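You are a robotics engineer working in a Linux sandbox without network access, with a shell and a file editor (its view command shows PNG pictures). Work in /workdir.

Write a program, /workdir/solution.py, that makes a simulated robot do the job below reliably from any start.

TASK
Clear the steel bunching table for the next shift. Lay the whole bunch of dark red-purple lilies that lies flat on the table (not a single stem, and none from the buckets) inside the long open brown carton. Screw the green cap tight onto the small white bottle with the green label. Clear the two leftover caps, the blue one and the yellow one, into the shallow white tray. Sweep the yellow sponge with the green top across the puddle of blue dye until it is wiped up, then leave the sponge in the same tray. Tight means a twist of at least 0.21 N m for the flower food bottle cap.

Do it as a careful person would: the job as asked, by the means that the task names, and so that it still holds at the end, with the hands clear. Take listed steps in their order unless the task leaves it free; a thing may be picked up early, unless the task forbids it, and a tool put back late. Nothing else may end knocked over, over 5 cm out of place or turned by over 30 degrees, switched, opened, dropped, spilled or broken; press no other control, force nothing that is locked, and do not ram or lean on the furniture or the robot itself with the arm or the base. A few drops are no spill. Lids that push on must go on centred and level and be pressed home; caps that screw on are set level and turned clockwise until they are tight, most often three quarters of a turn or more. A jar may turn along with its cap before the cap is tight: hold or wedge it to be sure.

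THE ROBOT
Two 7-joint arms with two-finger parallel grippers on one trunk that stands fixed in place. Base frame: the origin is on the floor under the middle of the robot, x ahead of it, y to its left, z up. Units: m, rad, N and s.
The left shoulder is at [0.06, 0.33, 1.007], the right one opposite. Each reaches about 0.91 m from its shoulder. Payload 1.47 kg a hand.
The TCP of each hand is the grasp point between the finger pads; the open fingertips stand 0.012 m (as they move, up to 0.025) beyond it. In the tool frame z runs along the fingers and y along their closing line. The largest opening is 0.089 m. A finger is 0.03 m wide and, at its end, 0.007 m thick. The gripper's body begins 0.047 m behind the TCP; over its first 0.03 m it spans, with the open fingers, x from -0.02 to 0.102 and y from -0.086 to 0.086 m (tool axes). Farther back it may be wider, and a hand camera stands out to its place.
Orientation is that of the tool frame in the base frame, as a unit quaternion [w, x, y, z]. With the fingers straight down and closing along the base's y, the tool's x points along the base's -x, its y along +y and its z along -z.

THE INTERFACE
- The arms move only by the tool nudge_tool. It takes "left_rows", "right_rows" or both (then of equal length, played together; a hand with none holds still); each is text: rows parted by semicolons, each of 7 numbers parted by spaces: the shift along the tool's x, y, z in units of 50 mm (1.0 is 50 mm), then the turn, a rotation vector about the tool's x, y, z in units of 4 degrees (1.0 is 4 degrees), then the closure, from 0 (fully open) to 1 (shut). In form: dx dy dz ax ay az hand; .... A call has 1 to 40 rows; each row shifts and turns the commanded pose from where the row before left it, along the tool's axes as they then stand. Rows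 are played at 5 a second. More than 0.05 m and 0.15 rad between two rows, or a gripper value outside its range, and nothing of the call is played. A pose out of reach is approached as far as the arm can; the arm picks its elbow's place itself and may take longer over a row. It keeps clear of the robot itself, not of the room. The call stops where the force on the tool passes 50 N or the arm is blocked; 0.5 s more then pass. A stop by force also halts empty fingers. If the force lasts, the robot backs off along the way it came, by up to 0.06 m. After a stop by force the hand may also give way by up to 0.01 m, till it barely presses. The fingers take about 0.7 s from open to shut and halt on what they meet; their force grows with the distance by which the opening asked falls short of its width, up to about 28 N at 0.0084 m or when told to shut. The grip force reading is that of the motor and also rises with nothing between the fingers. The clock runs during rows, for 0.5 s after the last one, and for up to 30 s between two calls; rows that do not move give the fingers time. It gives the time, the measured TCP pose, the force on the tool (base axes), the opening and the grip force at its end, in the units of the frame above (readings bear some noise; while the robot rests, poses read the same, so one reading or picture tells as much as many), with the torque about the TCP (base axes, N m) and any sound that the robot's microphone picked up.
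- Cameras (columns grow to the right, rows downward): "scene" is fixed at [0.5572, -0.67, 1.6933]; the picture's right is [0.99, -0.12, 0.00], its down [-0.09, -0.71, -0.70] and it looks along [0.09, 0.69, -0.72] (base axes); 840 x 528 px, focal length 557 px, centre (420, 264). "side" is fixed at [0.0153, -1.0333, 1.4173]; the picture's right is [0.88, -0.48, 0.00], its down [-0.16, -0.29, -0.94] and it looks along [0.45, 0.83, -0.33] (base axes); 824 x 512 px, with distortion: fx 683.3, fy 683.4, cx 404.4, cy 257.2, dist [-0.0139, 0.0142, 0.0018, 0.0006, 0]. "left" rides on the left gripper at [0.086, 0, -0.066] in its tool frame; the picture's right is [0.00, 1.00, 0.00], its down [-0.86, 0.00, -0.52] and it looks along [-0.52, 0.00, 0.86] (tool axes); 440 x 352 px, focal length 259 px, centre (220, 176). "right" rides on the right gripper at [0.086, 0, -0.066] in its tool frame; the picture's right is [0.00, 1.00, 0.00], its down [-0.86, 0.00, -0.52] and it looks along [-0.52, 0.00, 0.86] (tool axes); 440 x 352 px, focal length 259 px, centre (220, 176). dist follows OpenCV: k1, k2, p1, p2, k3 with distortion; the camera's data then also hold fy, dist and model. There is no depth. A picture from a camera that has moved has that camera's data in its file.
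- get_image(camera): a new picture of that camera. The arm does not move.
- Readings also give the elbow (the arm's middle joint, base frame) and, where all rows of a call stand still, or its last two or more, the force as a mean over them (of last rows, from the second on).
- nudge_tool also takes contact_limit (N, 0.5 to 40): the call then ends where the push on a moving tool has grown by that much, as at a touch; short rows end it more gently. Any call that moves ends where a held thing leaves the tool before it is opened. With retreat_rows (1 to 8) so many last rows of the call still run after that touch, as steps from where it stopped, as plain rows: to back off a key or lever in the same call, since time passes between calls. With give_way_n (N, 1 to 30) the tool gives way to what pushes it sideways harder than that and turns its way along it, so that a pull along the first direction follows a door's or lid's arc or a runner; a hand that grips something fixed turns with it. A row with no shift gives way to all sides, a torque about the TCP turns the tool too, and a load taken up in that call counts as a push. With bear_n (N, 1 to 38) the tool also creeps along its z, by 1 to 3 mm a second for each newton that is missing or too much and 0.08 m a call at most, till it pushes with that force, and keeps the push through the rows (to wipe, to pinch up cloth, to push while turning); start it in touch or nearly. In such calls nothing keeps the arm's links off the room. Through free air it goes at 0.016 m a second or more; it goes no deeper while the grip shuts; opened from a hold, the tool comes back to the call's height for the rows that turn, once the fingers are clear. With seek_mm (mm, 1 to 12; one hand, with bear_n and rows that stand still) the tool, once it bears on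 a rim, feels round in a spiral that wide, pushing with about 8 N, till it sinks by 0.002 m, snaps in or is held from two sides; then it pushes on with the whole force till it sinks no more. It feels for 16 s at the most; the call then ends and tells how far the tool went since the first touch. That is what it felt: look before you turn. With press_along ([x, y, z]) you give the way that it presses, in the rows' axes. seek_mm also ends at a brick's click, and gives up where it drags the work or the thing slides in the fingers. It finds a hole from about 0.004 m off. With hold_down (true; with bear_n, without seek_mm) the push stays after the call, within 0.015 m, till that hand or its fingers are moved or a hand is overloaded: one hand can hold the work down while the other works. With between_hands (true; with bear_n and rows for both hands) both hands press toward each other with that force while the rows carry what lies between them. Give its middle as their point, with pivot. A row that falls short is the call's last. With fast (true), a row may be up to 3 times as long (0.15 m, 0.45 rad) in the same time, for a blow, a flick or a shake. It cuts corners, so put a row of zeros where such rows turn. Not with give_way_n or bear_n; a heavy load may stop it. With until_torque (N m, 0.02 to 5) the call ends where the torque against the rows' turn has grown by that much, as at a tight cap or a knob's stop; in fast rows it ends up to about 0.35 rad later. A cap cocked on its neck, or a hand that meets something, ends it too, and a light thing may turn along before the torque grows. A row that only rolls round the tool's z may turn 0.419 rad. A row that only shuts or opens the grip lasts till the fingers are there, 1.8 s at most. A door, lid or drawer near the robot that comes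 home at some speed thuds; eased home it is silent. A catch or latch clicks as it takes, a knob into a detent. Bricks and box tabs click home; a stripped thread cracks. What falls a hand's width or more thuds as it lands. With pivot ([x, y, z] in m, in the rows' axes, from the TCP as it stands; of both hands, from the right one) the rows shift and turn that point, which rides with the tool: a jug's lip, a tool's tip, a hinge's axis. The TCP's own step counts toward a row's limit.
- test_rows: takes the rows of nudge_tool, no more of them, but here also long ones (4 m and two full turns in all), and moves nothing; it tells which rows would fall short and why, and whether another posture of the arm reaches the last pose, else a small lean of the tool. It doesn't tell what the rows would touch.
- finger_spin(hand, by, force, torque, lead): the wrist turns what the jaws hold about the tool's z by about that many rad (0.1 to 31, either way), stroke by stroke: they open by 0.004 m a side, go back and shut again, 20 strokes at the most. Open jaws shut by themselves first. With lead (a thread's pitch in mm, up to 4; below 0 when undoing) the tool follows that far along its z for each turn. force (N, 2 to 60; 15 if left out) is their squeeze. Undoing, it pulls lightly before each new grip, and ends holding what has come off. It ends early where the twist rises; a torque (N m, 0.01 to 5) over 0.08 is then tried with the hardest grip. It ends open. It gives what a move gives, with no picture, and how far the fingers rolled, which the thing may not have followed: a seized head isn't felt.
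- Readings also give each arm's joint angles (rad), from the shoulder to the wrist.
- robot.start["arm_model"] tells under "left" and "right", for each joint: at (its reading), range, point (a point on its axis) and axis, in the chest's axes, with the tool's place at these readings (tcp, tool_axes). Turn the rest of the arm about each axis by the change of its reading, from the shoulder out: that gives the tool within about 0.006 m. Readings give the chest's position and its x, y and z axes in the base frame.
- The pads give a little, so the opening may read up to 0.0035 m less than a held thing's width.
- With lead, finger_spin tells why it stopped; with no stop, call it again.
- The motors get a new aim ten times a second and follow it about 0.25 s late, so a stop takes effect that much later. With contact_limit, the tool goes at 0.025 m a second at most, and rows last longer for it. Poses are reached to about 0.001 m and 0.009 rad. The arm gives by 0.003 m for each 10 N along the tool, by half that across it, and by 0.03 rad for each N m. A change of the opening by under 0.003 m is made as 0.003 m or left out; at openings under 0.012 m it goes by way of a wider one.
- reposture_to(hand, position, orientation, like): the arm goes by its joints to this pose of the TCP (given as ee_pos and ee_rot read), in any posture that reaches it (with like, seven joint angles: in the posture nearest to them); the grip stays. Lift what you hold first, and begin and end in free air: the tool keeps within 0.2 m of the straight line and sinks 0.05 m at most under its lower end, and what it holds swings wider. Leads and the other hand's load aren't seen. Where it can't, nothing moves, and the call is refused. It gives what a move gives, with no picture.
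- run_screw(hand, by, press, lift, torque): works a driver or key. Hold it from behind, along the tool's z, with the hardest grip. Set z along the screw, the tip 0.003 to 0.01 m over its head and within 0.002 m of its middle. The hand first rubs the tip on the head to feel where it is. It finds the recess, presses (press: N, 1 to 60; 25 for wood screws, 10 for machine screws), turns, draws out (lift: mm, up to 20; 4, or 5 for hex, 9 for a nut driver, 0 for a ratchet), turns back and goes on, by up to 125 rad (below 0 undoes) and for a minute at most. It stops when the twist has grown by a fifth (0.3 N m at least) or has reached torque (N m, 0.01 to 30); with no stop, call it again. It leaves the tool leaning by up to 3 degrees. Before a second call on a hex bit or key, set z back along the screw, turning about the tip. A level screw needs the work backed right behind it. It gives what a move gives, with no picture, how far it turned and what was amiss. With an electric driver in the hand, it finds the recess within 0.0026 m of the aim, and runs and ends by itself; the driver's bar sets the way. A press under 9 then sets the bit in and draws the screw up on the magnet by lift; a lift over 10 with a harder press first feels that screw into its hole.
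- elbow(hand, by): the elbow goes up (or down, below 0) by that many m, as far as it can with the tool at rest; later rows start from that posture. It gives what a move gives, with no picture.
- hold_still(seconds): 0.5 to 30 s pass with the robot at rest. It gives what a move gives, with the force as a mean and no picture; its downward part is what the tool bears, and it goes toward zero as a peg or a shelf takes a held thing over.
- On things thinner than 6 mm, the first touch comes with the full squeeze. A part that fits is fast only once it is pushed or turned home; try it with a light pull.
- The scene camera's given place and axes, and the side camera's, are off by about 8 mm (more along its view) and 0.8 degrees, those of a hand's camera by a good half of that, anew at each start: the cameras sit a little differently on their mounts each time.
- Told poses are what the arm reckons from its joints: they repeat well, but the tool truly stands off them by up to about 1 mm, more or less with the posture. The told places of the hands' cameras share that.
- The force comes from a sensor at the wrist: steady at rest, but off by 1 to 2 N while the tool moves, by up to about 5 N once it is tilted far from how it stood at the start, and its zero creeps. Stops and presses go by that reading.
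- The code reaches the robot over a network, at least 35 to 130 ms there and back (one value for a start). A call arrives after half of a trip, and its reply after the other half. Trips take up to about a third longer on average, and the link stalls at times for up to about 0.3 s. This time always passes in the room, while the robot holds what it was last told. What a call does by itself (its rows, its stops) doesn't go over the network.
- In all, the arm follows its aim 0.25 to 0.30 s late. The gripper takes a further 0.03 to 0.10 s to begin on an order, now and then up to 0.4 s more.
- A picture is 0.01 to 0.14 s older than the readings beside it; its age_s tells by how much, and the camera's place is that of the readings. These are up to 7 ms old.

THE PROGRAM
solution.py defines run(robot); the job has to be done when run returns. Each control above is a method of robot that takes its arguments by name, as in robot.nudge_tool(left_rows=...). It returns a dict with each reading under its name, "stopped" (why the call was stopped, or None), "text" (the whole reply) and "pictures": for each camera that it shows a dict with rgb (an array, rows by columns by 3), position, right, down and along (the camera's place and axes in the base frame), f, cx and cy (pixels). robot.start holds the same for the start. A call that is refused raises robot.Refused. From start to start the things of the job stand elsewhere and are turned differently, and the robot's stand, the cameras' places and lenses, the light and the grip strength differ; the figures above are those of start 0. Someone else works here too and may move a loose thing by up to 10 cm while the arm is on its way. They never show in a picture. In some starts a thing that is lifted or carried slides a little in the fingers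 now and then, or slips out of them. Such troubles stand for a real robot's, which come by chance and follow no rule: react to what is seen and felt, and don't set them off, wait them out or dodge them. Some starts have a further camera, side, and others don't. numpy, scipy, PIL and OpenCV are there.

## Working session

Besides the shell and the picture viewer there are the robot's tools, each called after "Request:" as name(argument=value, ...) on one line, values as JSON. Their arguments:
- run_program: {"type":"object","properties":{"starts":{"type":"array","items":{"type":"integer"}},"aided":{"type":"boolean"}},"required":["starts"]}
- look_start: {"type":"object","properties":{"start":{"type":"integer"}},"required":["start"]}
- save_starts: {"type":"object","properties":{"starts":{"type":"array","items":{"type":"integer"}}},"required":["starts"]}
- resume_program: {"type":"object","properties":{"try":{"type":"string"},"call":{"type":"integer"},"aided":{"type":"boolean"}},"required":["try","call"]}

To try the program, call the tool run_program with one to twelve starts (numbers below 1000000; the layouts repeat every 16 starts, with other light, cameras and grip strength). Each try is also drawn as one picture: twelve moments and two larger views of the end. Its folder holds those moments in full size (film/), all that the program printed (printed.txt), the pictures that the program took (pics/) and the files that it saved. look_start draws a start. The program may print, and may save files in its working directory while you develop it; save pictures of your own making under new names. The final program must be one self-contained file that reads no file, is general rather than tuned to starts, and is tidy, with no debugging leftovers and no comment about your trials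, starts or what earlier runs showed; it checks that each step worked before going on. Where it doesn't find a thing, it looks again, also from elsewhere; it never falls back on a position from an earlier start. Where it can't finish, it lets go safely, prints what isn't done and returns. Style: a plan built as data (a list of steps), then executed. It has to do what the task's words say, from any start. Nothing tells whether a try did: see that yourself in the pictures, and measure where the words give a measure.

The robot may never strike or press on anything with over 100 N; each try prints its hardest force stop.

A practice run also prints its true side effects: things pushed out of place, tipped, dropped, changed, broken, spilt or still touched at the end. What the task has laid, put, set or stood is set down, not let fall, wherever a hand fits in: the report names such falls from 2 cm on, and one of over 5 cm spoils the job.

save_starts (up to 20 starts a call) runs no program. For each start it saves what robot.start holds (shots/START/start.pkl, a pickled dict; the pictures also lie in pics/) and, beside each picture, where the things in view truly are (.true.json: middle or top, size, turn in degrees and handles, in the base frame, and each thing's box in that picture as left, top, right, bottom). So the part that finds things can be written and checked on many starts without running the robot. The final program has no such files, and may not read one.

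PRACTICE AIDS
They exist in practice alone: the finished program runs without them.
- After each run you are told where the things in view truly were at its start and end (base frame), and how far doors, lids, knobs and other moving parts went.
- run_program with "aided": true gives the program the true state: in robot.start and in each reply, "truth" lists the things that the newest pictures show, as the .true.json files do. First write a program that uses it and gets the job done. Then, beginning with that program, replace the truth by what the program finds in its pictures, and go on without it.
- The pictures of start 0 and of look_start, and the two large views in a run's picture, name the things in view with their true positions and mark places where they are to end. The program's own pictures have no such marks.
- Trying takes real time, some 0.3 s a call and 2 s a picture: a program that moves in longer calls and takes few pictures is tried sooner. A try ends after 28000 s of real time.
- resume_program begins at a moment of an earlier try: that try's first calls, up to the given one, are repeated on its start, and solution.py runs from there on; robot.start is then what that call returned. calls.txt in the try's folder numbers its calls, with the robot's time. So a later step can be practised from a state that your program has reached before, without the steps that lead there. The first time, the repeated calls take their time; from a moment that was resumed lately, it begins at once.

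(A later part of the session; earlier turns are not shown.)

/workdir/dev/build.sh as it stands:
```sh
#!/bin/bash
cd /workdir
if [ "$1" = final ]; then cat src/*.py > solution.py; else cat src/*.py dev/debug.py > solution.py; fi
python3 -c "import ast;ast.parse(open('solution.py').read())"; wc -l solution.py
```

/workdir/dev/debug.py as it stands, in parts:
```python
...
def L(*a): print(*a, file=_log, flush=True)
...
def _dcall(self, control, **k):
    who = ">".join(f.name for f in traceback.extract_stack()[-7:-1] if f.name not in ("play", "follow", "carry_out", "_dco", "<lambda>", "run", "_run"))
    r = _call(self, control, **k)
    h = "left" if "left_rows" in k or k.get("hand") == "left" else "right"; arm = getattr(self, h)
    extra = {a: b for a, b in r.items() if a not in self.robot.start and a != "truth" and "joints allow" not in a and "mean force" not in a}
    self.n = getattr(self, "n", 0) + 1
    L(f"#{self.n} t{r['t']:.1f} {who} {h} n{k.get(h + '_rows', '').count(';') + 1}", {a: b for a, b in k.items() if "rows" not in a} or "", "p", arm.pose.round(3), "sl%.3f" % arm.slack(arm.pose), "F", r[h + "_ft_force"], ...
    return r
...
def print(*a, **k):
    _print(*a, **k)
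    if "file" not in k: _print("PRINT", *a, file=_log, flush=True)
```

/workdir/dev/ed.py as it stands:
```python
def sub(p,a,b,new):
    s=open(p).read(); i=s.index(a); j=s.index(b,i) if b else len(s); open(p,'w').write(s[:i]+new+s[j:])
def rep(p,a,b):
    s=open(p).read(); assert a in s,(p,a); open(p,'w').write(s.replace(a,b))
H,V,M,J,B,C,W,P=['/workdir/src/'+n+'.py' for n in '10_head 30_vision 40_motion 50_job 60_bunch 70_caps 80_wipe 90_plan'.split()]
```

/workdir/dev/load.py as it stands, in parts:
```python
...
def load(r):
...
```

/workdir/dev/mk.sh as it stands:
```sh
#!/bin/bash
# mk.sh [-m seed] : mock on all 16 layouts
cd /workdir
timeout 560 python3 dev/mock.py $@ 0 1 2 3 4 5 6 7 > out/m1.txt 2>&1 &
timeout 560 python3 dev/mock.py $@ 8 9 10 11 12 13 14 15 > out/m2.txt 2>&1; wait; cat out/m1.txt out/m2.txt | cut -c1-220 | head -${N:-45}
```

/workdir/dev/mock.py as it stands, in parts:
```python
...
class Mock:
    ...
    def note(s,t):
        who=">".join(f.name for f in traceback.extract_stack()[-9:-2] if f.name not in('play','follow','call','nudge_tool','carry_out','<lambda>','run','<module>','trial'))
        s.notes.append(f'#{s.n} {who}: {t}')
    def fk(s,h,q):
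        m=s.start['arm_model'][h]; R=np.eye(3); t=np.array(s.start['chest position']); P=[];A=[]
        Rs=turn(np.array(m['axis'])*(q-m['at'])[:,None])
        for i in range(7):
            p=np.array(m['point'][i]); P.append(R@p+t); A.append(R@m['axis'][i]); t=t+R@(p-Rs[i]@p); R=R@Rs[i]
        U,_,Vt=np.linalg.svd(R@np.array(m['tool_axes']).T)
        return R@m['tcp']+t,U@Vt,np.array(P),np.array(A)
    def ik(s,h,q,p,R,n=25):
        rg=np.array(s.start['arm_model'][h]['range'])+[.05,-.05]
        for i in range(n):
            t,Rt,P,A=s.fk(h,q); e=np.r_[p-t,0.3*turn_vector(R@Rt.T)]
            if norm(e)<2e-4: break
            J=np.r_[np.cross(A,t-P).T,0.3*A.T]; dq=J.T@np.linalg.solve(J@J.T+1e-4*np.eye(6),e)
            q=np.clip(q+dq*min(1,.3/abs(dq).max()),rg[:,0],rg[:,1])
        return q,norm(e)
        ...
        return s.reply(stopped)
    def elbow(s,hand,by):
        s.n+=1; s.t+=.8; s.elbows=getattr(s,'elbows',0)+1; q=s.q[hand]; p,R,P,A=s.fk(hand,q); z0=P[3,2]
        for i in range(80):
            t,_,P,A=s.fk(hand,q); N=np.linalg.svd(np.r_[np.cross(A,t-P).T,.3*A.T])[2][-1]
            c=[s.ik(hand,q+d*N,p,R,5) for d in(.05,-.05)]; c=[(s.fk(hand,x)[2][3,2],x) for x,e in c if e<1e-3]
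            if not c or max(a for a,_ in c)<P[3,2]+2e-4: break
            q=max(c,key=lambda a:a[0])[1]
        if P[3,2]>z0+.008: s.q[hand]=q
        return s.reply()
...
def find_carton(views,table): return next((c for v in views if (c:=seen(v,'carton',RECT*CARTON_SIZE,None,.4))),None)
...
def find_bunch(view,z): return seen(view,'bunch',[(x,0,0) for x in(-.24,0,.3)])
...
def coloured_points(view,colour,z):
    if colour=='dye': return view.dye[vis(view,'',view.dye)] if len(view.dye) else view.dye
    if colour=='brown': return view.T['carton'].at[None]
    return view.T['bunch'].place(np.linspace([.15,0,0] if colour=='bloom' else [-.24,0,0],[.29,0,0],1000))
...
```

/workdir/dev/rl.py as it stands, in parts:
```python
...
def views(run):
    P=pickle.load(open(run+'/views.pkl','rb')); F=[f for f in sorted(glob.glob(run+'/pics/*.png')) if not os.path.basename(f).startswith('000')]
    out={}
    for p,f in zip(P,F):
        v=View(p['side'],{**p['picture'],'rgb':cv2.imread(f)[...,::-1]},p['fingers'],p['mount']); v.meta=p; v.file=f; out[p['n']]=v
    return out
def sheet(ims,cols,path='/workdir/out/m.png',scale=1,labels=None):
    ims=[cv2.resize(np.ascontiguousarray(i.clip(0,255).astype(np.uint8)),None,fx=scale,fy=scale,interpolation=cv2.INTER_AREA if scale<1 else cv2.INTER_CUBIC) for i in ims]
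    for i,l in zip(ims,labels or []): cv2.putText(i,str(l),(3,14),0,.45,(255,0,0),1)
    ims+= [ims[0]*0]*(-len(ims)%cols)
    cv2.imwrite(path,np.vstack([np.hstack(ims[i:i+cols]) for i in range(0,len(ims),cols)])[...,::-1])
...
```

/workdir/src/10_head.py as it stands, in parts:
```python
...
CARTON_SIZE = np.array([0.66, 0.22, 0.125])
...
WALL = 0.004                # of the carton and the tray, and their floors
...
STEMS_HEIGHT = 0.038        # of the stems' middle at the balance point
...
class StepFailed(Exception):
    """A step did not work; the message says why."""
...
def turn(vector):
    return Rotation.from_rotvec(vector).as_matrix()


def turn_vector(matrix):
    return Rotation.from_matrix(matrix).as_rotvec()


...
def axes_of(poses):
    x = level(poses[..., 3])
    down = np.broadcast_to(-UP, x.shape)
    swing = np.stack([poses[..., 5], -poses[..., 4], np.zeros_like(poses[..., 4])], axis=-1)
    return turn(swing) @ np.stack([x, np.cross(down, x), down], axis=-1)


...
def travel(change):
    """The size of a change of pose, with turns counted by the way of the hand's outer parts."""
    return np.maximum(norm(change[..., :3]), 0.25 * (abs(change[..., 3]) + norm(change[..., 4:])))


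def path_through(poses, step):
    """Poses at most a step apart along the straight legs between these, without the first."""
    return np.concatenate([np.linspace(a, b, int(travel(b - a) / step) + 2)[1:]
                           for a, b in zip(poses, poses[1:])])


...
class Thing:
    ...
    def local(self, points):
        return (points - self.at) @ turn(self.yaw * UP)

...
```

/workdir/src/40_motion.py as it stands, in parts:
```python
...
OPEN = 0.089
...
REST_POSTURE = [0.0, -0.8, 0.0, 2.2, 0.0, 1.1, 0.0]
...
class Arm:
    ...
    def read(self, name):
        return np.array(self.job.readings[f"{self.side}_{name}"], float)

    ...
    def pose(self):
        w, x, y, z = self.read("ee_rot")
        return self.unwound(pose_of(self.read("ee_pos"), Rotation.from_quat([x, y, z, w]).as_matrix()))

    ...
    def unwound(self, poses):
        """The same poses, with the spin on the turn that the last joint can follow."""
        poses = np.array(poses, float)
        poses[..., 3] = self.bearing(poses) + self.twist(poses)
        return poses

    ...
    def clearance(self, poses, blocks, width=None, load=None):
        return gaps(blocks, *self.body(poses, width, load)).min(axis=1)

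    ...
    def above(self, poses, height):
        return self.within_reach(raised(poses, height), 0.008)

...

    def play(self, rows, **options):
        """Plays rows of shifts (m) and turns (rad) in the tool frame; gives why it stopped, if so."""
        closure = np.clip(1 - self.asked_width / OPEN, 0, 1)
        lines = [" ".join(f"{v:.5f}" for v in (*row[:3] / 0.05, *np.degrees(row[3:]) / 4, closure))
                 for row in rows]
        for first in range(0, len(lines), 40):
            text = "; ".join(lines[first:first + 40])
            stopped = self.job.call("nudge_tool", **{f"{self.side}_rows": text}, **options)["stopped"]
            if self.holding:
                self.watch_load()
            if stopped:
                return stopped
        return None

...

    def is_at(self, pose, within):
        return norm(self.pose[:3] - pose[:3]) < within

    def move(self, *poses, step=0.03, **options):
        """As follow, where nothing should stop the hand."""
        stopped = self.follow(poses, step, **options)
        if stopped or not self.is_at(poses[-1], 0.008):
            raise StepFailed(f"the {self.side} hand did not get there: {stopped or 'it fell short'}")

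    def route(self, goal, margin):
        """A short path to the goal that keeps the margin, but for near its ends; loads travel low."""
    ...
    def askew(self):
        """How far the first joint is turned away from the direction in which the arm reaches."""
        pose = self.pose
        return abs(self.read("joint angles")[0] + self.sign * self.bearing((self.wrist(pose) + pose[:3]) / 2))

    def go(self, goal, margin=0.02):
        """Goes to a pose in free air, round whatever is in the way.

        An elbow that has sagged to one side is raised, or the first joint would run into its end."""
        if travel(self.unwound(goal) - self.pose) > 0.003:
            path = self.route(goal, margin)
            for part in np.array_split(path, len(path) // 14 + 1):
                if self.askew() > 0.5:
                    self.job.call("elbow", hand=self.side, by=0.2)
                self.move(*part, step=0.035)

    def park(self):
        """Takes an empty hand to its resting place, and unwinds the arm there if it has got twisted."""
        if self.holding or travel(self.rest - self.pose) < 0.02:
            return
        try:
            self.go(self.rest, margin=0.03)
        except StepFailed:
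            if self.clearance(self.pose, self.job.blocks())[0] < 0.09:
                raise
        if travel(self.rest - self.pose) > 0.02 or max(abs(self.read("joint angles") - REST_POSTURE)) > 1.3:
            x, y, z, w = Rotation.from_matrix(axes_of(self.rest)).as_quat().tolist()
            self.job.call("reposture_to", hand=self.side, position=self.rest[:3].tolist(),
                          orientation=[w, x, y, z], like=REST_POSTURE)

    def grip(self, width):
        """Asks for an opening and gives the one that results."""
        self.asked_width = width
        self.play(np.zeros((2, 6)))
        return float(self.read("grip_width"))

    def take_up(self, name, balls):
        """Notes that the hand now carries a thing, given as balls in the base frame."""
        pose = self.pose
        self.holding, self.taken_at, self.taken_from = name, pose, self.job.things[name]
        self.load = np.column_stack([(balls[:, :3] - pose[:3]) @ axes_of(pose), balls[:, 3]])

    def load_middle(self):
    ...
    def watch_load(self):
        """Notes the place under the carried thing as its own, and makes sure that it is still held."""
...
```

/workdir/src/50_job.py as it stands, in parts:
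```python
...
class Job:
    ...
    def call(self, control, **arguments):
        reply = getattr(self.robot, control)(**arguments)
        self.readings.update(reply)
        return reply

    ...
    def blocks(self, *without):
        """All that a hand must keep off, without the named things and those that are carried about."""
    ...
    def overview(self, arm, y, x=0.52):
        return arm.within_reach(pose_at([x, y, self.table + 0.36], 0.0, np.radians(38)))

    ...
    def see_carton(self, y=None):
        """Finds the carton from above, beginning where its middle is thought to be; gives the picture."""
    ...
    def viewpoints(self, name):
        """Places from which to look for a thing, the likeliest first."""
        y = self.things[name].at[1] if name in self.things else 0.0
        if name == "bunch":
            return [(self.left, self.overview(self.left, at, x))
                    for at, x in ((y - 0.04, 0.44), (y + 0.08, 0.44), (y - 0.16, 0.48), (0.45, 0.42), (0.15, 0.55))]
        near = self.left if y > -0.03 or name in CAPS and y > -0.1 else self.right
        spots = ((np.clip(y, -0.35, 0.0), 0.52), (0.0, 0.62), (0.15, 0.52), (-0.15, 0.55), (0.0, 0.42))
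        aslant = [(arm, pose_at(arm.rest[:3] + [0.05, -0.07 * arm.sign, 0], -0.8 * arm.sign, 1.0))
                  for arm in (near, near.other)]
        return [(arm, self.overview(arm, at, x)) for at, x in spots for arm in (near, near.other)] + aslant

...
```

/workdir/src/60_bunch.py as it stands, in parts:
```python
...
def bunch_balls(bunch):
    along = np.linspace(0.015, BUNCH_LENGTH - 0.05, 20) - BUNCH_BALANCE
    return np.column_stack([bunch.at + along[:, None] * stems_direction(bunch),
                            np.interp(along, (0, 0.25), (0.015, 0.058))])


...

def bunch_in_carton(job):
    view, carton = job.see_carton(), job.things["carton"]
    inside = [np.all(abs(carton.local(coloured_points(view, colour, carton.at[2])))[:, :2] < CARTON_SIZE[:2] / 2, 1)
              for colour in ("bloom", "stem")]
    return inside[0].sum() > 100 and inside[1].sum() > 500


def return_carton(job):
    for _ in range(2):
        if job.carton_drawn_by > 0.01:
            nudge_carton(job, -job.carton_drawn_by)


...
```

```bash
cd /workdir && python3 dev/mock.py -v 7 | awk '$1>=125 && $1<=139' | cut -c1-200; python3 dev/mock.py -v -m 1 5 | awk '($1>=155 && $1<=173) || ($1>=196 && $1<=209)' | cut -c1-200; python3 - <<'E'
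import pickle,numpy as np
s=pickle.load(open('/workdir/shots/0/start.pkl','rb'))
for h in('left','right'):
    m=s['arm_model'][h]; print(h,m['range'])
E
grep -rh -A3 "test_rows" runs/*/calls.txt | head -5 | cut -c1-300; grep -l test_rows dev/*.py; grep -rh "fall short\|falls short" runs/00*/printed.txt | head -5 | cut -c1-600
```

```text
125 locate>look_from>go>move left 8 [0.52  0.    1.22  0.    0.663 0.   ] [-0.3 -0.1  1.   1.6 -0.4  1.1  0.8] 
128 take_cap>take>go>move left 7 [ 0.59   0.121  1.085 -0.073  0.72  -0.057] [-0.4 -0.2  0.7  2.1 -0.2  0.5  0.5] 
130 take_cap>take>go>move left 7 [ 0.661  0.241  0.951 -0.146  0.777 -0.115] [-0.4  0.2  0.4  2.2 -1.  -0.   0.8] 
132 <lambda>>clear_cap>take_cap>take left 3 [ 0.661  0.241  0.891 -0.146  0.777 -0.115] [-0.1  0.4  0.1  2.  -2.  -0.1  1.9] 
133 <lambda>>clear_cap>take_cap>take>grip left 2 [ 0.661  0.241  0.891 -0.146  0.777 -0.114] [-0.1  0.4  0.1  2.  -2.  -0.1  1.9] 
134 clear_cap>take_cap>take>move left 2 [ 0.661  0.241  0.906 -0.146  0.777 -0.114] [ 0.   0.3 -0.   2.  -1.8 -0.1  1.7] 
135 put_in_tray>bring_over_tray>go>move left 13 [ 0.595  0.1    0.932 -0.378  0.715 -0.344] [ 0.4  0.2 -0.3  2.1 -1.9 -0.2  1.8] 
136 put_in_tray>bring_over_tray>go>move left 13 [ 0.516 -0.102  0.959 -0.517  0.681 -0.517] [ 1.4  0.4 -0.9  1.9 -1.9 -0.3  2.3] 
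138 put_in_tray>bring_over_tray>go>move left 12 [ 0.588 -0.214  0.945 -0.599  0.647 -0.485] [ 1.   1.3 -1.6  0.4 -1.6 -1.   3. ] 
139 free_hands>free_hand>go>move left 10 [ 0.577 -0.196  0.943 -0.674  0.657 -0.469] [ 0.8  1.3 -1.6  0.  -1.7 -1.   3. ] 
156 look_from>park>go>move right 6 [ 0.4   -0.45   1.217  0.     0.663  0.   ] [ 1.8  0.3 -2.7  1.7 -2.5 -1.3  2.3] 
158 locate>look_from>go>move left 9 [ 0.463  0.212  1.219 -0.     0.663  0.   ] [ 0.1 -0.6  0.2  2.1 -0.   1.   0.3] 
159 locate>look_from>go>move left 8 [ 0.52  -0.     1.22  -0.     0.663  0.   ] [-0.  -0.1  0.8  1.6 -0.4  1.1  0.9] 
162 take>park>go>move left 9 [ 0.456  0.238  1.218 -0.     0.663 -0.   ] [ 0.  -0.7  0.2  2.2 -0.   1.   0.2] 
163 take>park>go>move left 8 [ 0.4    0.45   1.217 -0.     0.663  0.   ] [ 0.  -0.9 -0.3  2.2 -0.1  1.1 -0.2] 
164 take_cap>take>go>move right 12 [ 0.511 -0.177  1.084  0.324  0.644  0.237] [ 0.2 -0.5  0.1  2.4  0.1  0.5 -0.1] 
165 take_cap>take>go>move right 12 [0.622 0.097 0.951 0.649 0.626 0.475] [ 0.5  0.5  0.1  1.9 -0.3  0.   0.3] 
167 <lambda>>clear_cap>take_cap>take right 3 [0.622 0.097 0.891 0.649 0.626 0.475] [ 0.6  0.6  0.   1.9 -0.4 -0.1  0.3] 
168 <lambda>>clear_cap>take_cap>take>grip right 2 [0.622 0.097 0.891 0.649 0.626 0.475] [ 0.6  0.6  0.   1.9 -0.4 -0.1  0.3] 
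169 clear_cap>take_cap>take>move right 2 [0.622 0.097 0.906 0.649 0.626 0.475] [ 0.6  0.5  0.   1.9 -0.4 -0.1  0.3] 
170 put_in_tray>bring_over_tray>go>move right 10 [ 0.545 -0.062  0.942  0.662  0.711  0.347] [ 1.5  0.1 -1.   2.5 -0.4 -0.2  0.2] 
172 put_in_tray>bring_over_tray>go>move right 9 [ 0.514 -0.125  0.957  0.667  0.745  0.296] [ 3.   0.2 -2.8  2.6 -1.  -0.2  0.7] 
196 <lambda>>clear_cap>take_cap>take>grip right 2 [0.622 0.097 0.891 0.649 0.626 0.475] [ 0.6  0.6  0.   1.9 -0.4 -0.1  0.4] 
197 clear_cap>take_cap>take>move right 2 [0.622 0.097 0.906 0.649 0.626 0.475] [ 0.5  0.5  0.1  1.9 -0.4 -0.1  0.4] 
198 put_in_tray>bring_over_tray>go>move right 11 [ 0.502 -0.032  0.94   0.604  0.852  0.207] [ 2.2  0.5 -1.7  2.5 -0.5 -0.2  0.6] 
200 put_in_tray>bring_over_tray>go>move right 11 [ 0.512 -0.204  0.934  0.539  0.772  0.218] [ 2.7  0.2 -2.6  2.7 -0.9 -0.3  0.5] 
202 put_in_tray>bring_over_tray>go>move right 10 [ 0.652 -0.315  0.938  0.38   0.73   0.291] [ 2.8 -0.4 -3.   1.8 -2.2 -0.5  1.7] 
203 <lambda>>clear_cap>put_in_tray>lower right 2 [ 0.652 -0.315  0.9    0.38   0.73   0.291] [ 2.6 -0.4 -2.8  1.9 -2.  -0.4  1.5] 
204 <lambda>>clear_cap>put_in_tray>lower right 10 [ 0.652 -0.315  0.893  0.38   0.729  0.291] [ 2.6 -0.5 -2.8  1.9 -2.  -0.3  1.4] touch
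205 <lambda>>clear_cap>put_in_tray>let_go>grip right 2 [ 0.652 -0.315  0.893  0.38   0.729  0.291] [ 2.6 -0.5 -2.8  1.9 -2.  -0.3  1.4] 
206 <lambda>>clear_cap>put_in_tray>move right 3 [ 0.652 -0.315  0.953  0.38   0.729  0.291] [ 2.8 -0.4 -3.   1.8 -2.2 -0.5  1.8] 
208 locate>look_from>go>move right 11 [ 0.544 -0.344  1.171  0.069  0.675  0.053] [ 2.9 -0.  -3.   1.5 -3.  -1.   3. ] 
left [[-3.05433, 3.05433], [-2.02458, 2.05949], [-3.05433, 3.05433], [-0.05236, 3.15905], [-3.05433, 3.05433], [-1.65806, 3.10669], [-3.05433, 3.05433]]
right [[-3.05433, 3.05433], [-2.02458, 2.05949], [-3.05433, 3.05433], [-0.05236, 3.15905], [-3.05433, 3.05433], [-1.65806, 3.10669], [-3.05433, 3.05433]]
56 88.5 s test_rows
dev/e1.py
{'stopped': None, 'text': 'left hand would fall short: row 30 (row 30: the arm is stretched; short by 0.01 m and 0.0 rad; no clear posture reaches the last pose from here)', 'left hand would fall short': 'row 30 (row 30: the arm is stretched; short by 0.01 m and 0.0 rad; no clear posture reaches the last pose from here)', 'truth': [{'name': 'alstroemeria bunch', 'centre': [0.548, 0.473, 0.9], 'size': [0.545, 0.116, 0.116], 'yaw': -88.0, 'tilt': 6, 'foot_top_z': [0.816, 0.985]}, {'name': 'open bouquet carton', 'centre': [0.85, 0.0, 0.922], 'size': [0.66, 0.22, 0.125], 'yaw': -90.0, 'tilt': 0, '
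```

```bash
cd /workdir && grep -h "out of reach" runs/01[012]*/log.txt | grep -v "'by': 0.2" | sed -E 's/ F \[[^]]*\]| M \[[^]]*\]| el \[[^]]*\]//g' | cut -c1-330 | head; echo; grep -h -B1 -A1 "test_rows" dev/e1.py | cut -c1-250; grep -rhoE "'text': '[^']*(reach|short)[^']*'" runs/00*/printed.txt | cut -c1-200 | head -5; echo; cat runs/01[12]*/log.txt | grep -oE " q \[[^]]*\]" | tr -d 'q[],' | awk '{for(i=1;i<=7;i++){a=$i<0?-$i:$i; if(a>2.0)c[i]++; if(a>2.6)d[i]++}; n++} END{for(i=1;i<=7;i++)print i,c[i]+0,d[i]+0,n}'; grep -c "reposture" runs/01[12]*/calls.txt | tr '\n' ' '
```

```text
#203 t403.1 take_cap>take>go>move right n9  p [ 0.63  -0.016  1.101  0.45   0.595  0.304] sl0.149 w 0.0577 0.1 q [-2.5, -1.0, 1.9, 0.4, -2.0, -1.3, 3.0]  {'right hand out of reach, approached as far as the arm can': 'row 9 (row 9: the arm is stretched; short by 0.019 m and 0.017 rad)'}

    b.go('left',g+[0,0,0.2],tool(-88))
    r=robot.test_rows(left_rows=b.txt(b.rows('left',[([0.55,0.1,1.1],tool(-88)),([0.8,0.1,1.05],tool(-88,35,-15)),([0.86,0.1,0.89],None),([0.87,0.1,0.89],None),([0.88,0.1,0.89],None),([0.89,0.1,0.89],None)])))
    print(r)
'text': 'left hand would fall short: row 30 (row 30: the arm is stretched; short by 0.01 m and 0.0 rad; no clear posture reaches the last pose from here)'

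1 8 2 4641
2 0 0 4641
3 12 2 4641
4 1973 5 4641
5 35 1 4641
6 0 0 4641
7 151 2 4641
runs/011_start1/calls.txt:0 runs/011_start10/calls.txt:0 runs/011_start13/calls.txt:0 runs/011_start14/calls.txt:0 runs/011_start15/calls.txt:0 runs/011_start2/calls.txt:0 runs/011_start3/calls.txt:0 runs/011_start5/calls.txt:0 runs/011_start6/calls.txt:0 runs/011_start7/calls.txt:0 runs/011_start8/calls.txt:0 runs/011_start9/calls.txt:0 runs/012_start16/calls.txt:1 runs/012_start17/calls.txt:0 runs/012_start18/calls.txt:0 runs/012_start19/calls.txt:0 runs/012_start20/calls.txt:1 runs/012_start21/calls.txt:0 runs/012_start22/calls.txt:1 runs/012_start23/calls.txt:0 runs/012_start24/calls.txt:0 runs/012_start25/calls.txt:0 runs/012_start26/calls.txt:0 runs/012_start27/calls.txt:0 
```

```bash
cd /workdir && cat > /tmp/e4.py <<'E'
exec(open('/workdir/dev/ed.py').read())
sub(M,'    def play(self, rows','    def is_at(','''    def rows_through(self, poses, step):
        """Rows of shifts (m) and turns (rad) in the tool frame, for straight legs through the poses."""
        here = self.pose
        path = np.vstack([here, path_through([here, *self.unwound(poses)], step)])
        axes = axes_of(path)
        shifts = np.einsum("nij,ni->nj", axes[:-1], np.diff(path[:, :3], axis=0))
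        return np.hstack([shifts, turn_vector(np.swapaxes(axes[:-1], 1, 2) @ axes[1:])])

    def spelled(self, rows):
        """The rows as the robot's controls take them."""
        closure = np.clip(1 - self.asked_width / OPEN, 0, 1)
        lines = [" ".join(f"{v:.5f}" for v in (*row[:3] / 0.05, *np.degrees(row[3:]) / 4, closure))
                 for row in rows]
        return {f"{self.side}_rows": "; ".join(lines)}

    def play(self, rows, **options):
        """Plays the rows; gives why it stopped, if so."""
        for first in range(0, len(rows), 40):
            stopped = self.job.call("nudge_tool", **self.spelled(rows[first:first + 40]), **options)["stopped"]
            if self.holding:
                self.watch_load()
            if stopped:
                return stopped
        return None

    def follow(self, poses, step=0.03, **options):
        return self.play(self.rows_through(poses, step), **options)

    def can_follow(self, poses, step):
        reply = self.job.call("test_rows", **self.spelled(self.rows_through(poses, step)))
        return f"{self.side} hand would fall short" not in reply

''')
sub(M,'    def go(self, goal','    def grip(self','''    def go(self, goal, margin=0.02):
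        """Goes to a pose in free air, round whatever is in the way.

        An elbow that has sagged to one side is raised, or the first joint would run into its end."""
        for _ in range(3):
            if travel(self.unwound(goal) - self.pose) < 0.003:
                return
            path = self.route(goal, margin)
            for part in np.array_split(path, len(path) // 14 + 1):
                if self.askew() > 0.5:
                    self.job.call("elbow", hand=self.side, by=0.2)
                if not self.can_follow(part, 0.035):
                    self.unwind()
                    break
                self.move(*part, step=0.035)
            else:
                return
        raise StepFailed(f"the {self.side} arm cannot follow the way")

    def unwind(self):
        """Rises into free air, and goes by the joints to the resting place and posture."""
        if self.holding != "bunch":
            self.follow(self.route(self.above(self.pose, max(self.rest[2] - self.pose[2], 0)), 0.012))
        if self.holding == "bunch" or self.clearance(self.pose, self.job.blocks())[0] < 0.06:
            raise StepFailed(f"the {self.side} arm has no room to unwind")
        x, y, z, w = Rotation.from_matrix(axes_of(self.rest)).as_quat().tolist()
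        self.job.call("reposture_to", hand=self.side, position=self.rest[:3].tolist(),
                      orientation=[w, x, y, z], like=REST_POSTURE)

    def park(self):
        """Takes an empty hand to its resting place, and unwinds the arm there if it has got twisted."""
        if not self.holding and travel(self.rest - self.pose) > 0.02:
            self.go(self.rest, margin=0.03)
            if max(abs(self.read("joint angles") - REST_POSTURE)) > 1.3:
                self.unwind()

''')
rep('/workdir/dev/mock.py','    def elbow(s,hand,by):','''    def test_rows(s,left_rows=None,right_rows=None):
        h='left' if left_rows else 'right'; s.n+=1; q=s.q[h]; p,R=s.fk(h,q)[:2]
        rows=np.array([[float(v) for v in r.split()] for r in (left_rows or right_rows).split(';')]); assert len(rows)<=40
        for r in rows:
            p0,R0=p,R; p=p+R@r[:3]*.05; R=R@turn(np.radians(4)*r[3:6])
            q,e=s.ik(h,q,(p+p0)/2,R0@turn(np.radians(2)*r[3:6]),3); q,e=s.ik(h,q,p,R)
            if e>.003: s.note(f'would fall short {q.round(1)}'); return {'stopped':None,'text':'',h+' hand would fall short':'row'}
        return {'stopped':None,'text':''}
    def elbow(s,hand,by):''')
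rep('/workdir/dev/debug.py','''    h = "left" if "left_rows"''','''    if control == "test_rows":
        self.n = getattr(self, "n", 0) + 1
        if self.n < 8 or any("short" in a for a in r): L(f"#{self.n} STOP test", {a: b for a, b in r.items() if a != "truth"})
        return r
    h = "left" if "left_rows"''')
rep('/workdir/dev/debug.py','"carry_out", "_dco",','"carry_out", "attempt", "_dco",')
rep('/workdir/dev/mock.py',"'carry_out','<lambda>'","'carry_out','attempt','<lambda>'")
E
python3 /tmp/e4.py; dev/build.sh && dev/mk.sh | grep -B1 '#'; for s in 1 2; do N=90 dev/mk.sh -m $s | grep -B1 '#' | grep -v "not done yet\|^--" | sed -E 's/#[0-9]+ //' | uniq | cut -c1-170; done
```

```text
1722 solution.py
== 7/None calls 321 pics 41 elb 22 rep 1 t 361 cpu 9 dye 0 high [0.17, 0.19, 0.0, 0.33, 0.06, 0.05] 
    #204 clear_cap>put_in_tray>bring_over_tray>go>can_follow: would fall short [ 1.   1.3 -1.6  0.4 -1.6 -1.   3. ] 
    #205 put_in_tray>bring_over_tray>go>unwind: SHORT left 0.028 q [ 1.1  0.9 -1.7  0.5 -1.7 -1.4  3. ]
--
== 11/None calls 345 pics 43 elb 31 rep 0 t 383 cpu 8 dye 0 high [0.23, 0.19, 0.01, 0.05, 0.05, 0.05] 
    #122 lay_bunch>lower_bunch>lower: HIT carton -0.001
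== 4/1 blue cap[-0.008  0.042] tray[0.009 0.064] sponge[-0.004 -0.046] calls 218 pics 31 elb 19 rep 0 t 220 cpu 5 dye 256 high [0.18, 0.19] 
    PRINT To screw the green cap tight: there is no room to hold the bottle 
    PRINT Not done: screw the green cap tight; put the blue cap in the tray; put the yellow cap in the tray; wipe up the dye; leave the sponge in the tray
== 5/1 bottle[ 0.002 -0.061] tray[ 0.021 -0.046] yellow cap[-0.041  0.012] calls 319 pics 41 elb 30 rep 2 t 362 cpu 10 dye 0 high [0.18, 0.19, 0.0, 0.06, 0.33, 0.05] 
    clear_cap>put_in_tray>bring_over_tray>go>can_follow: would fall short [ 3.   0.2 -2.8  2.6 -1.  -0.2  0.7]
== 11/1 blue cap[0.    0.047] bunch[0.044 0.029] sponge[ 0.057 -0.024] calls 345 pics 43 elb 33 rep 1 t 393 cpu 10 dye 0 high [0.23, 0.19, 0.01, 0.05, 0.07, 0.05] 
    lay_bunch>lower_bunch>lower: HIT carton -0.001
== 5/2 blue cap[-0.014 -0.038] tray[0.018 0.046] sponge[ 0.025 -0.039] calls 338 pics 41 elb 30 rep 3 t 389 cpu 11 dye 0 high [0.18, 0.19, 0.0, 0.33, 0.07, 0.05] 
    clear_cap>put_in_tray>bring_over_tray>go>can_follow: would fall short [ 0.7  1.3  1.3  0.3  1.7 -0.9 -2.8] 
    put_in_tray>bring_over_tray>go>unwind: SHORT left 0.011 q [ 0.5  0.9  1.4  0.6  1.8 -1.2 -2.7] 
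    clear_cap>put_in_tray>bring_over_tray>go>can_follow: would fall short [ 3.  -0.1 -2.3  2.4  0.5 -0.2 -0.4]
== 6/2 green cap[ 0.029 -0.059] sponge[-0.009  0.098] blue cap[0.027 0.071] calls 194 pics 33 elb 15 rep 0 t 193 cpu 5 dye 256 high [0.17] 
    PRINT To set the green cap on the bottle: there is no room to take the green cap 
    PRINT Not done: set the green cap on the bottle; screw the green cap tight; put the blue cap in the tray; put the yellow cap in the tray; wipe up the dye; leave the s
== 7/2 bunch[-0.038  0.082] yellow cap[-0.062 -0.044] bottle[0.051 0.017] calls 378 pics 76 elb 42 rep 0 t 350 cpu 5 dye 256 high [] 
    PRINT To survey the table: the bunch is not to be seen 
    PRINT Not done: survey the table; lay the lilies in the carton; leave the carton where it stood; set the green cap on the bottle; screw the green cap tight; put the b
== 11/2 bunch[-0.002  0.053] yellow cap[-0.04   0.009] sponge[0.049 0.016] calls 343 pics 43 elb 29 rep 1 t 388 cpu 9 dye 0 high [0.24, 0.19, 0.01, 0.05, 0.06, 0.05] 
    lay_bunch>lower_bunch>lower: HIT carton -0.001
== 12/2 tray[-0.027 -0.096] blue cap[0.022 0.046] bunch[-0.031  0.037] calls 339 pics 43 elb 30 rep 1 t 377 cpu 12 dye 0 high [0.18, 0.19, 0.0, 0.05, 0.07, 0.05] 
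    put_in_tray>bring_over_tray>go>move: jump 1.0 
    lies_in_tray>locate>look_from>go>can_follow: would fall short [-0.1  0.  -0.   1.4 -3.  -1.1  3. ] 
    PRINT To put the blue cap in the tray: the right arm has no room to unwind 
== 13/2 tray[-0.034 -0.087] bunch[0.018 0.089] yellow cap[-0.042  0.055] calls 382 pics 76 elb 46 rep 0 t 353 cpu 5 dye 256 high [] 
    PRINT To survey the table: the bunch is not to be seen 
    PRINT Not done: survey the table; lay the lilies in the carton; leave the carton where it stood; set the green cap on the bottle; screw the green cap tight; put the b
== 15/2 bottle[-0.038  0.046] blue cap[0.016 0.053] green cap[-0.063 -0.037] calls 349 pics 43 elb 33 rep 0 t 389 cpu 15 dye 0 high [0.21, 0.19, 0.0, 0.07, 0.07, 0.06] 
    lay_bunch>lower_bunch>lower: HIT carton -0.001
```

```bash
cd /workdir && cat > dev/t9.py <<'E'
exec(open('/workdir/dev/rl.py').read().split("if __name__")[0])
ims=[];lab=[]
for run in sorted(glob.glob('/workdir/runs/01[12]*')):
    V=views(run); v=[w for w in V.values() if 'bunch_in_carton' in w.meta['who']]
    if not v: continue
    v=v[-1]; c=find_carton([v],v.meta['table']); out=[]
    for col in('bloom','stem'):
        p=c.local(coloured_points(v,col,c.at[2])); d=(abs(p[:,:2])-CARTON_SIZE[:2]/2).max(1); ends=abs(p[:,0])>.33
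        out+=[col,int((d<0).sum()),int(((d>0.005)&(d<.04)&~ends).sum()),int(((d>0.005)&(d<.04)&ends).sum())]
    p=np.vstack([c.local(coloured_points(v,col,c.at[2])) for col in('bloom','stem')]); d=(abs(p[:,:2])-CARTON_SIZE[:2]/2).max(1)
    b=find_bunch(v,v.meta['table']+.042)
    print(run[-12:],out,np.percentile(p[d<0,0],[.5,99.5]),b and c.local(b.at))
    ims.append(v.rgb);lab.append(run[-7:])
sheet(ims[:6],3,labels=lab)
E
python3 dev/t9.py
```

```text
s/011_start1 ['bloom', 1272, 294, 0, 'stem', 7003, 466, 142] [-0.1785  0.2525] [ 0.0755 -0.0032 -0.083 ]
/011_start10 ['bloom', 1192, 263, 0, 'stem', 7093, 561, 114] [-0.1858  0.2514] [ 0.0694 -0.0087 -0.083 ]
/011_start13 ['bloom', 979, 228, 0, 'stem', 6891, 408, 86] [-0.1825  0.2506] [ 0.0758 -0.0182 -0.083 ]
/011_start14 ['bloom', 1079, 272, 0, 'stem', 7094, 350, 116] [-0.1774  0.2552] [ 0.0777 -0.0074 -0.083 ]
/011_start15 ['bloom', 1127, 181, 0, 'stem', 6976, 369, 0] [-0.1698  0.2615] [ 0.0835  0.0037 -0.083 ]
s/011_start2 ['bloom', 946, 112, 0, 'stem', 6628, 304, 0] [-0.1805  0.263 ] [ 0.0822  0.0037 -0.083 ]
s/011_start3 ['bloom', 1042, 270, 0, 'stem', 6712, 315, 135] [-0.175   0.2578] [ 0.0806 -0.0083 -0.083 ]
s/011_start5 ['bloom', 1243, 265, 0, 'stem', 6659, 401, 155] [-0.1848  0.2559] [ 0.0759 -0.0043 -0.083 ]
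s/011_start6 ['bloom', 1250, 255, 0, 'stem', 6524, 318, 134] [-0.1824  0.2573] [ 0.0787 -0.003  -0.083 ]
s/011_start7 ['bloom', 763, 296, 0, 'stem', 7536, 446, 110] [-0.1695  0.2528] [ 0.07   -0.0088 -0.083 ]
s/011_start8 ['bloom', 1268, 262, 0, 'stem', 6971, 403, 128] [-0.1846  0.2543] [ 0.0753 -0.0064 -0.083 ]
s/011_start9 ['bloom', 1129, 237, 0, 'stem', 6942, 352, 101] [-0.1797  0.2573] [ 0.08   -0.0037 -0.083 ]
/012_start16 ['bloom', 903, 246, 0, 'stem', 6793, 269, 92] [-0.1759  0.2498] [ 0.0722 -0.0155 -0.083 ]
/012_start17 ['bloom', 952, 237, 0, 'stem', 7134, 297, 83] [-0.1769  0.2568] [ 0.0786 -0.0076 -0.083 ]
/012_start18 ['bloom', 945, 154, 0, 'stem', 6710, 380, 0] [-0.1753  0.2618] [ 0.0824 -0.002  -0.083 ]
/012_start19 ['bloom', 1160, 277, 0, 'stem', 7071, 405, 144] [-0.1768  0.2553] [ 0.0787 -0.0066 -0.083 ]
/012_start20 ['bloom', 1117, 153, 0, 'stem', 6813, 393, 0] [-0.1786  0.259 ] [ 0.0807 -0.0103 -0.083 ]
/012_start21 ['bloom', 1141, 235, 0, 'stem', 7202, 493, 104] [-0.1797  0.2579] [ 0.0803 -0.0092 -0.083 ]
/012_start22 ['bloom', 1017, 200, 0, 'stem', 6817, 295, 49] [-0.1787  0.2596] [ 0.082  -0.0093 -0.083 ]
/012_start23 ['bloom', 1197, 294, 0, 'stem', 7097, 491, 133] [-0.1798  0.2493] [ 0.0734 -0.016  -0.083 ]
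/012_start24 ['bloom', 1119, 268, 0, 'stem', 6884, 436, 155] [-0.1746  0.2544] [ 0.0762 -0.0069 -0.083 ]
/012_start25 ['bloom', 1169, 303, 0, 'stem', 7270, 519, 133] [-0.1746  0.256 ] [ 0.0788 -0.008  -0.083 ]
/012_start26 ['bloom', 1019, 248, 0, 'stem', 7358, 486, 105] [-0.1905  0.251 ] [ 0.0703 -0.0131 -0.083 ]
/012_start27 ['bloom', 1132, 251, 0, 'stem', 7328, 440, 0] [-0.1735  0.2582] [ 0.0774 -0.0253 -0.083 ]
```

View /workdir/out/m.png

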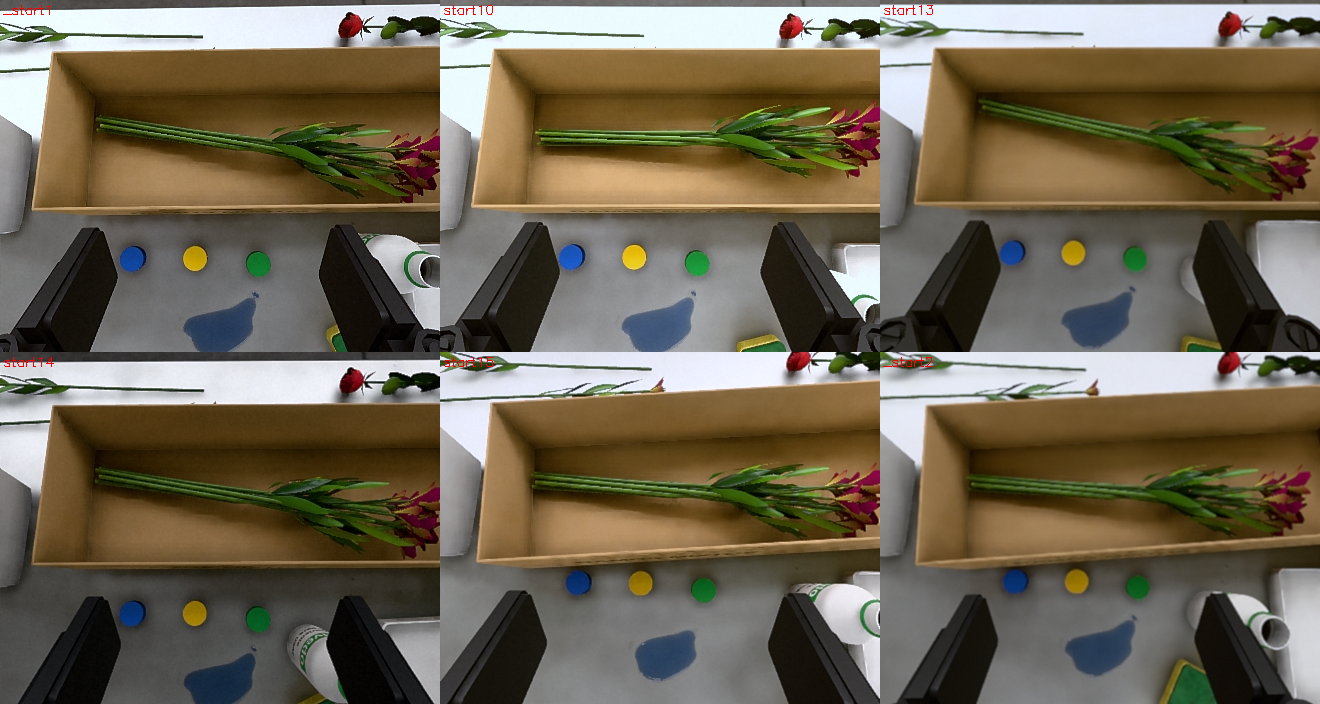

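```bash
cd /workdir && cat > /tmp/e5.py <<'E'
exec(open('/workdir/dev/ed.py').read())
sub(B,'def bunch_in_carton(job):','def return_carton','''def bunch_in_carton(job):
    """Whether the bunch is seen to lie on the carton's floor from end to end."""
    for aside in (0.0, -0.07, -0.14):
        bunch = find_bunch(job.see_carton(job.things["carton"].at[1] + aside), job.table + WALL + STEMS_HEIGHT)
        if bunch:
            return np.all(abs(job.things["carton"].local(bunch_balls(bunch)[:, :3]))[:, :2] < CARTON_SIZE[:2] / 2)
    return False


''')
sub(J,'''        y = self.things[name].at[1] if name in self.things else 0.0''','''        near = self.left''','''        y = self.things[name].at[1] if name in self.things else 0.0
        if name == "bunch":
            spots = [(y - 0.04, 0.44), (y + 0.08, 0.42), (y - 0.16, 0.48)] if name in self.things else []
            spots += [(0.45, 0.42), (0.6, 0.4), (0.3, 0.46), (0.15, 0.55)]
            return [(self.left, self.overview(self.left, at, x)) for at, x in spots]
''')
E
grep -q "from end to end" src/60_bunch.py || python3 /tmp/e5.py; dev/build.sh && python3 dev/mock.py -m 2 7 13 | cut -c1-200; python3 dev/mock.py 0 4 | cut -c1-200
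```

```text
1725 solution.py
== 7/2 bunch[-0.038  0.082] yellow cap[-0.062 -0.044] bottle[0.051 0.017] calls 323 pics 43 elb 25 rep 0 t 350 cpu 6 dye 0 high [0.16, 0.19, 0.01, 0.05, 0.05, 0.05]
== 13/2 tray[-0.034 -0.087] bunch[0.018 0.089] yellow cap[-0.042  0.055] calls 331 pics 43 elb 27 rep 1 t 362 cpu 9 dye 0 high [0.18, 0.19, 0.0, 0.06, 0.06, 0.05]
== 0/None calls 325 pics 41 elb 27 rep 1 t 356 cpu 9 dye 0 high [0.18, 0.19, 0.0, 0.06, 0.06, 0.05]
== 4/None calls 357 pics 43 elb 33 rep 1 t 399 cpu 12 dye 0 high [0.18, 0.19, 0.01, 0.05, 0.06, 0.05]
```

Request:
run_program(starts=[1019,1008,52341,1012])

```text
start 1019: the program ran to its end; ended at 535 s after 354 calls; force stops 0; side effects: none; picture: runs/015_start1019/film.png
truly, at the start (base frame, m): alstroemeria bunch middle [0.599, 0.373, 0.9], turned -88.0 degrees; open bouquet carton middle [0.9, -0.1, 0.922], turned -90.0 degrees; flower food bottle middle [0.731, -0.189, 0.944], turned -9.0 degrees; blue dye bottle cap middle [0.72, 0.14, 0.868], turned -90.0 degrees; ornament tray middle [0.63, -0.36, 0.877], turned 0.0 degrees; buffer bottle cap middle [0.72, 0.04, 0.868], turned -90.0 degrees; sponge middle [0.537, -0.105, 0.876]
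truly, at the end (base frame, m): alstroemeria bunch middle [0.894, -0.044, 0.904], turned -100.0 degrees; open bouquet carton middle [0.899, -0.094, 0.922], turned -89.0 degrees; flower food bottle middle [0.731, -0.188, 0.944], turned -9.0 degrees; blue dye bottle cap middle [0.696, -0.395, 0.872], turned -141.0 degrees; ornament tray middle [0.63, -0.36, 0.877], turned 0.0 degrees; buffer bottle cap middle [0.695, -0.325, 0.872], turned -109.0 degrees; sponge middle [0.604, -0.355, 0.88]; chrysanthemum bunch middle [0.77, 0.501, 1.137], turned 135.0 degrees; daisy bunch middle [0.77, -0.549, 1.137], turned 135.0 degrees; chrysanthemum bunch middle [0.77, 0.342, 1.137], turned -135.0 degrees
All done.

start 1008: the program ran to its end; ended at 559 s after 392 calls; force stops 0; side effects: none; picture: runs/015_start1008/film.png
truly, at the start (base frame, m): alstroemeria bunch middle [0.549, 0.473, 0.9], turned -88.0 degrees; open bouquet carton middle [0.85, 0.0, 0.922], turned -90.0 degrees; flower food bottle middle [0.634, -0.089, 0.944], turned -45.0 degrees; blue dye bottle cap middle [0.67, 0.24, 0.868], turned -90.0 degrees; ornament tray middle [0.58, -0.26, 0.877], turned 0.0 degrees; buffer bottle cap middle [0.67, 0.14, 0.868], turned -90.0 degrees; sponge middle [0.517, -0.089, 0.876]
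truly, at the end (base frame, m): alstroemeria bunch middle [0.861, 0.042, 0.906], turned -104.0 degrees; open bouquet carton middle [0.85, 0.0, 0.922], turned -90.0 degrees; flower food bottle middle [0.635, -0.089, 0.944], turned -41.0 degrees; blue dye bottle cap middle [0.644, -0.224, 0.872], turned -123.0 degrees; ornament tray middle [0.58, -0.26, 0.877], turned 0.0 degrees; buffer bottle cap middle [0.644, -0.292, 0.872], turned -144.0 degrees; sponge middle [0.516, -0.088, 0.876]; daisy bunch middle [0.72, -0.449, 1.137], turned 135.0 degrees; chrysanthemum bunch middle [0.72, 0.442, 1.137], turned -135.0 degrees; chrysanthemum bunch middle [0.72, 0.601, 1.137], turned 135.0 degrees; daisy bunch middle [0.72, -0.608, 1.137], turned -135.0 degrees
To wipe up the dye: the dye is out of reach
To wipe up the dye: not done yet
To wipe up the dye: the dye is out of reach
To wipe up the dye: not done yet
To wipe up the dye: the dye is out of reach
To wipe up the dye: not done yet
To wipe up the dye: the dye is out of reach
To wipe up the dye: not done yet
Not done: wipe up the dye; leave the sponge in the tray

start 52341: the program ran to its end; ended at 524 s after 348 calls; force stops 0; side effects: none; picture: runs/015_start52341/film.png
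truly, at the start (base frame, m): alstroemeria bunch middle [0.549, 0.423, 0.9], turned -88.0 degrees; open bouquet carton middle [0.85, -0.05, 0.922], turned -90.0 degrees; flower food bottle middle [0.636, -0.095, 0.944], turned 13.0 degrees; blue dye bottle cap middle [0.67, 0.19, 0.868], turned -90.0 degrees; ornament tray middle [0.58, -0.31, 0.877], turned 0.0 degrees; buffer bottle cap middle [0.67, 0.09, 0.868], turned -90.0 degrees; sponge middle [0.507, -0.069, 0.876]
truly, at the end (base frame, m): alstroemeria bunch middle [0.849, -0.006, 0.907], turned -101.0 degrees; open bouquet carton middle [0.85, -0.05, 0.922], turned -90.0 degrees; flower food bottle middle [0.635, -0.094, 0.944], turned 17.0 degrees; blue dye bottle cap middle [0.647, -0.341, 0.872], turned -142.0 degrees; ornament tray middle [0.58, -0.31, 0.877], turned 0.0 degrees; buffer bottle cap middle [0.646, -0.276, 0.872], turned -123.0 degrees; sponge middle [0.552, -0.308, 0.88]; daisy bunch middle [0.72, -0.499, 1.137], turned 135.0 degrees; chrysanthemum bunch middle [0.721, 0.392, 1.137], turned -135.0 degrees; chrysanthemum bunch middle [0.721, 0.551, 1.137], turned 135.0 degrees; daisy bunch middle [0.72, -0.659, 1.137], turned -135.0 degrees
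To put the yellow cap in the tray: the yellow cap slipped out
To put the yellow cap in the tray: not done yet
All done.

start 1012: the program ran to its end; ended at 525 s after 361 calls; force stops 0; side effects: none; picture: runs/015_start1012/film.png
truly, at the start (base frame, m): alstroemeria bunch middle [0.599, 0.473, 0.9], turned -88.0 degrees; open bouquet carton middle [0.9, 0.0, 0.922], turned -90.0 degrees; flower food bottle middle [0.678, -0.034, 0.944], turned -75.0 degrees; blue dye bottle cap middle [0.72, 0.24, 0.868], turned -90.0 degrees; ornament tray middle [0.63, -0.26, 0.877], turned 0.0 degrees; buffer bottle cap middle [0.72, 0.14, 0.868], turned -90.0 degrees; sponge middle [0.577, -0.017, 0.876]
truly, at the end (base frame, m): alstroemeria bunch middle [0.901, 0.054, 0.904], turned -101.0 degrees; open bouquet carton middle [0.903, 0.007, 0.922], turned -90.0 degrees; flower food bottle middle [0.679, -0.035, 0.944], turned -76.0 degrees; blue dye bottle cap middle [0.695, -0.29, 0.872], turned -167.0 degrees; ornament tray middle [0.63, -0.26, 0.877], turned 0.0 degrees; buffer bottle cap middle [0.692, -0.223, 0.872], turned -119.0 degrees; sponge middle [0.607, -0.267, 0.88]; daisy bunch middle [0.77, -0.449, 1.137], turned 135.0 degrees; chrysanthemum bunch middle [0.771, 0.442, 1.137], turned -135.0 degrees; chrysanthemum bunch middle [0.771, 0.601, 1.137], turned 135.0 degrees; daisy bunch middle [0.77, -0.609, 1.137], turned -135.0 degrees
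All done.
```

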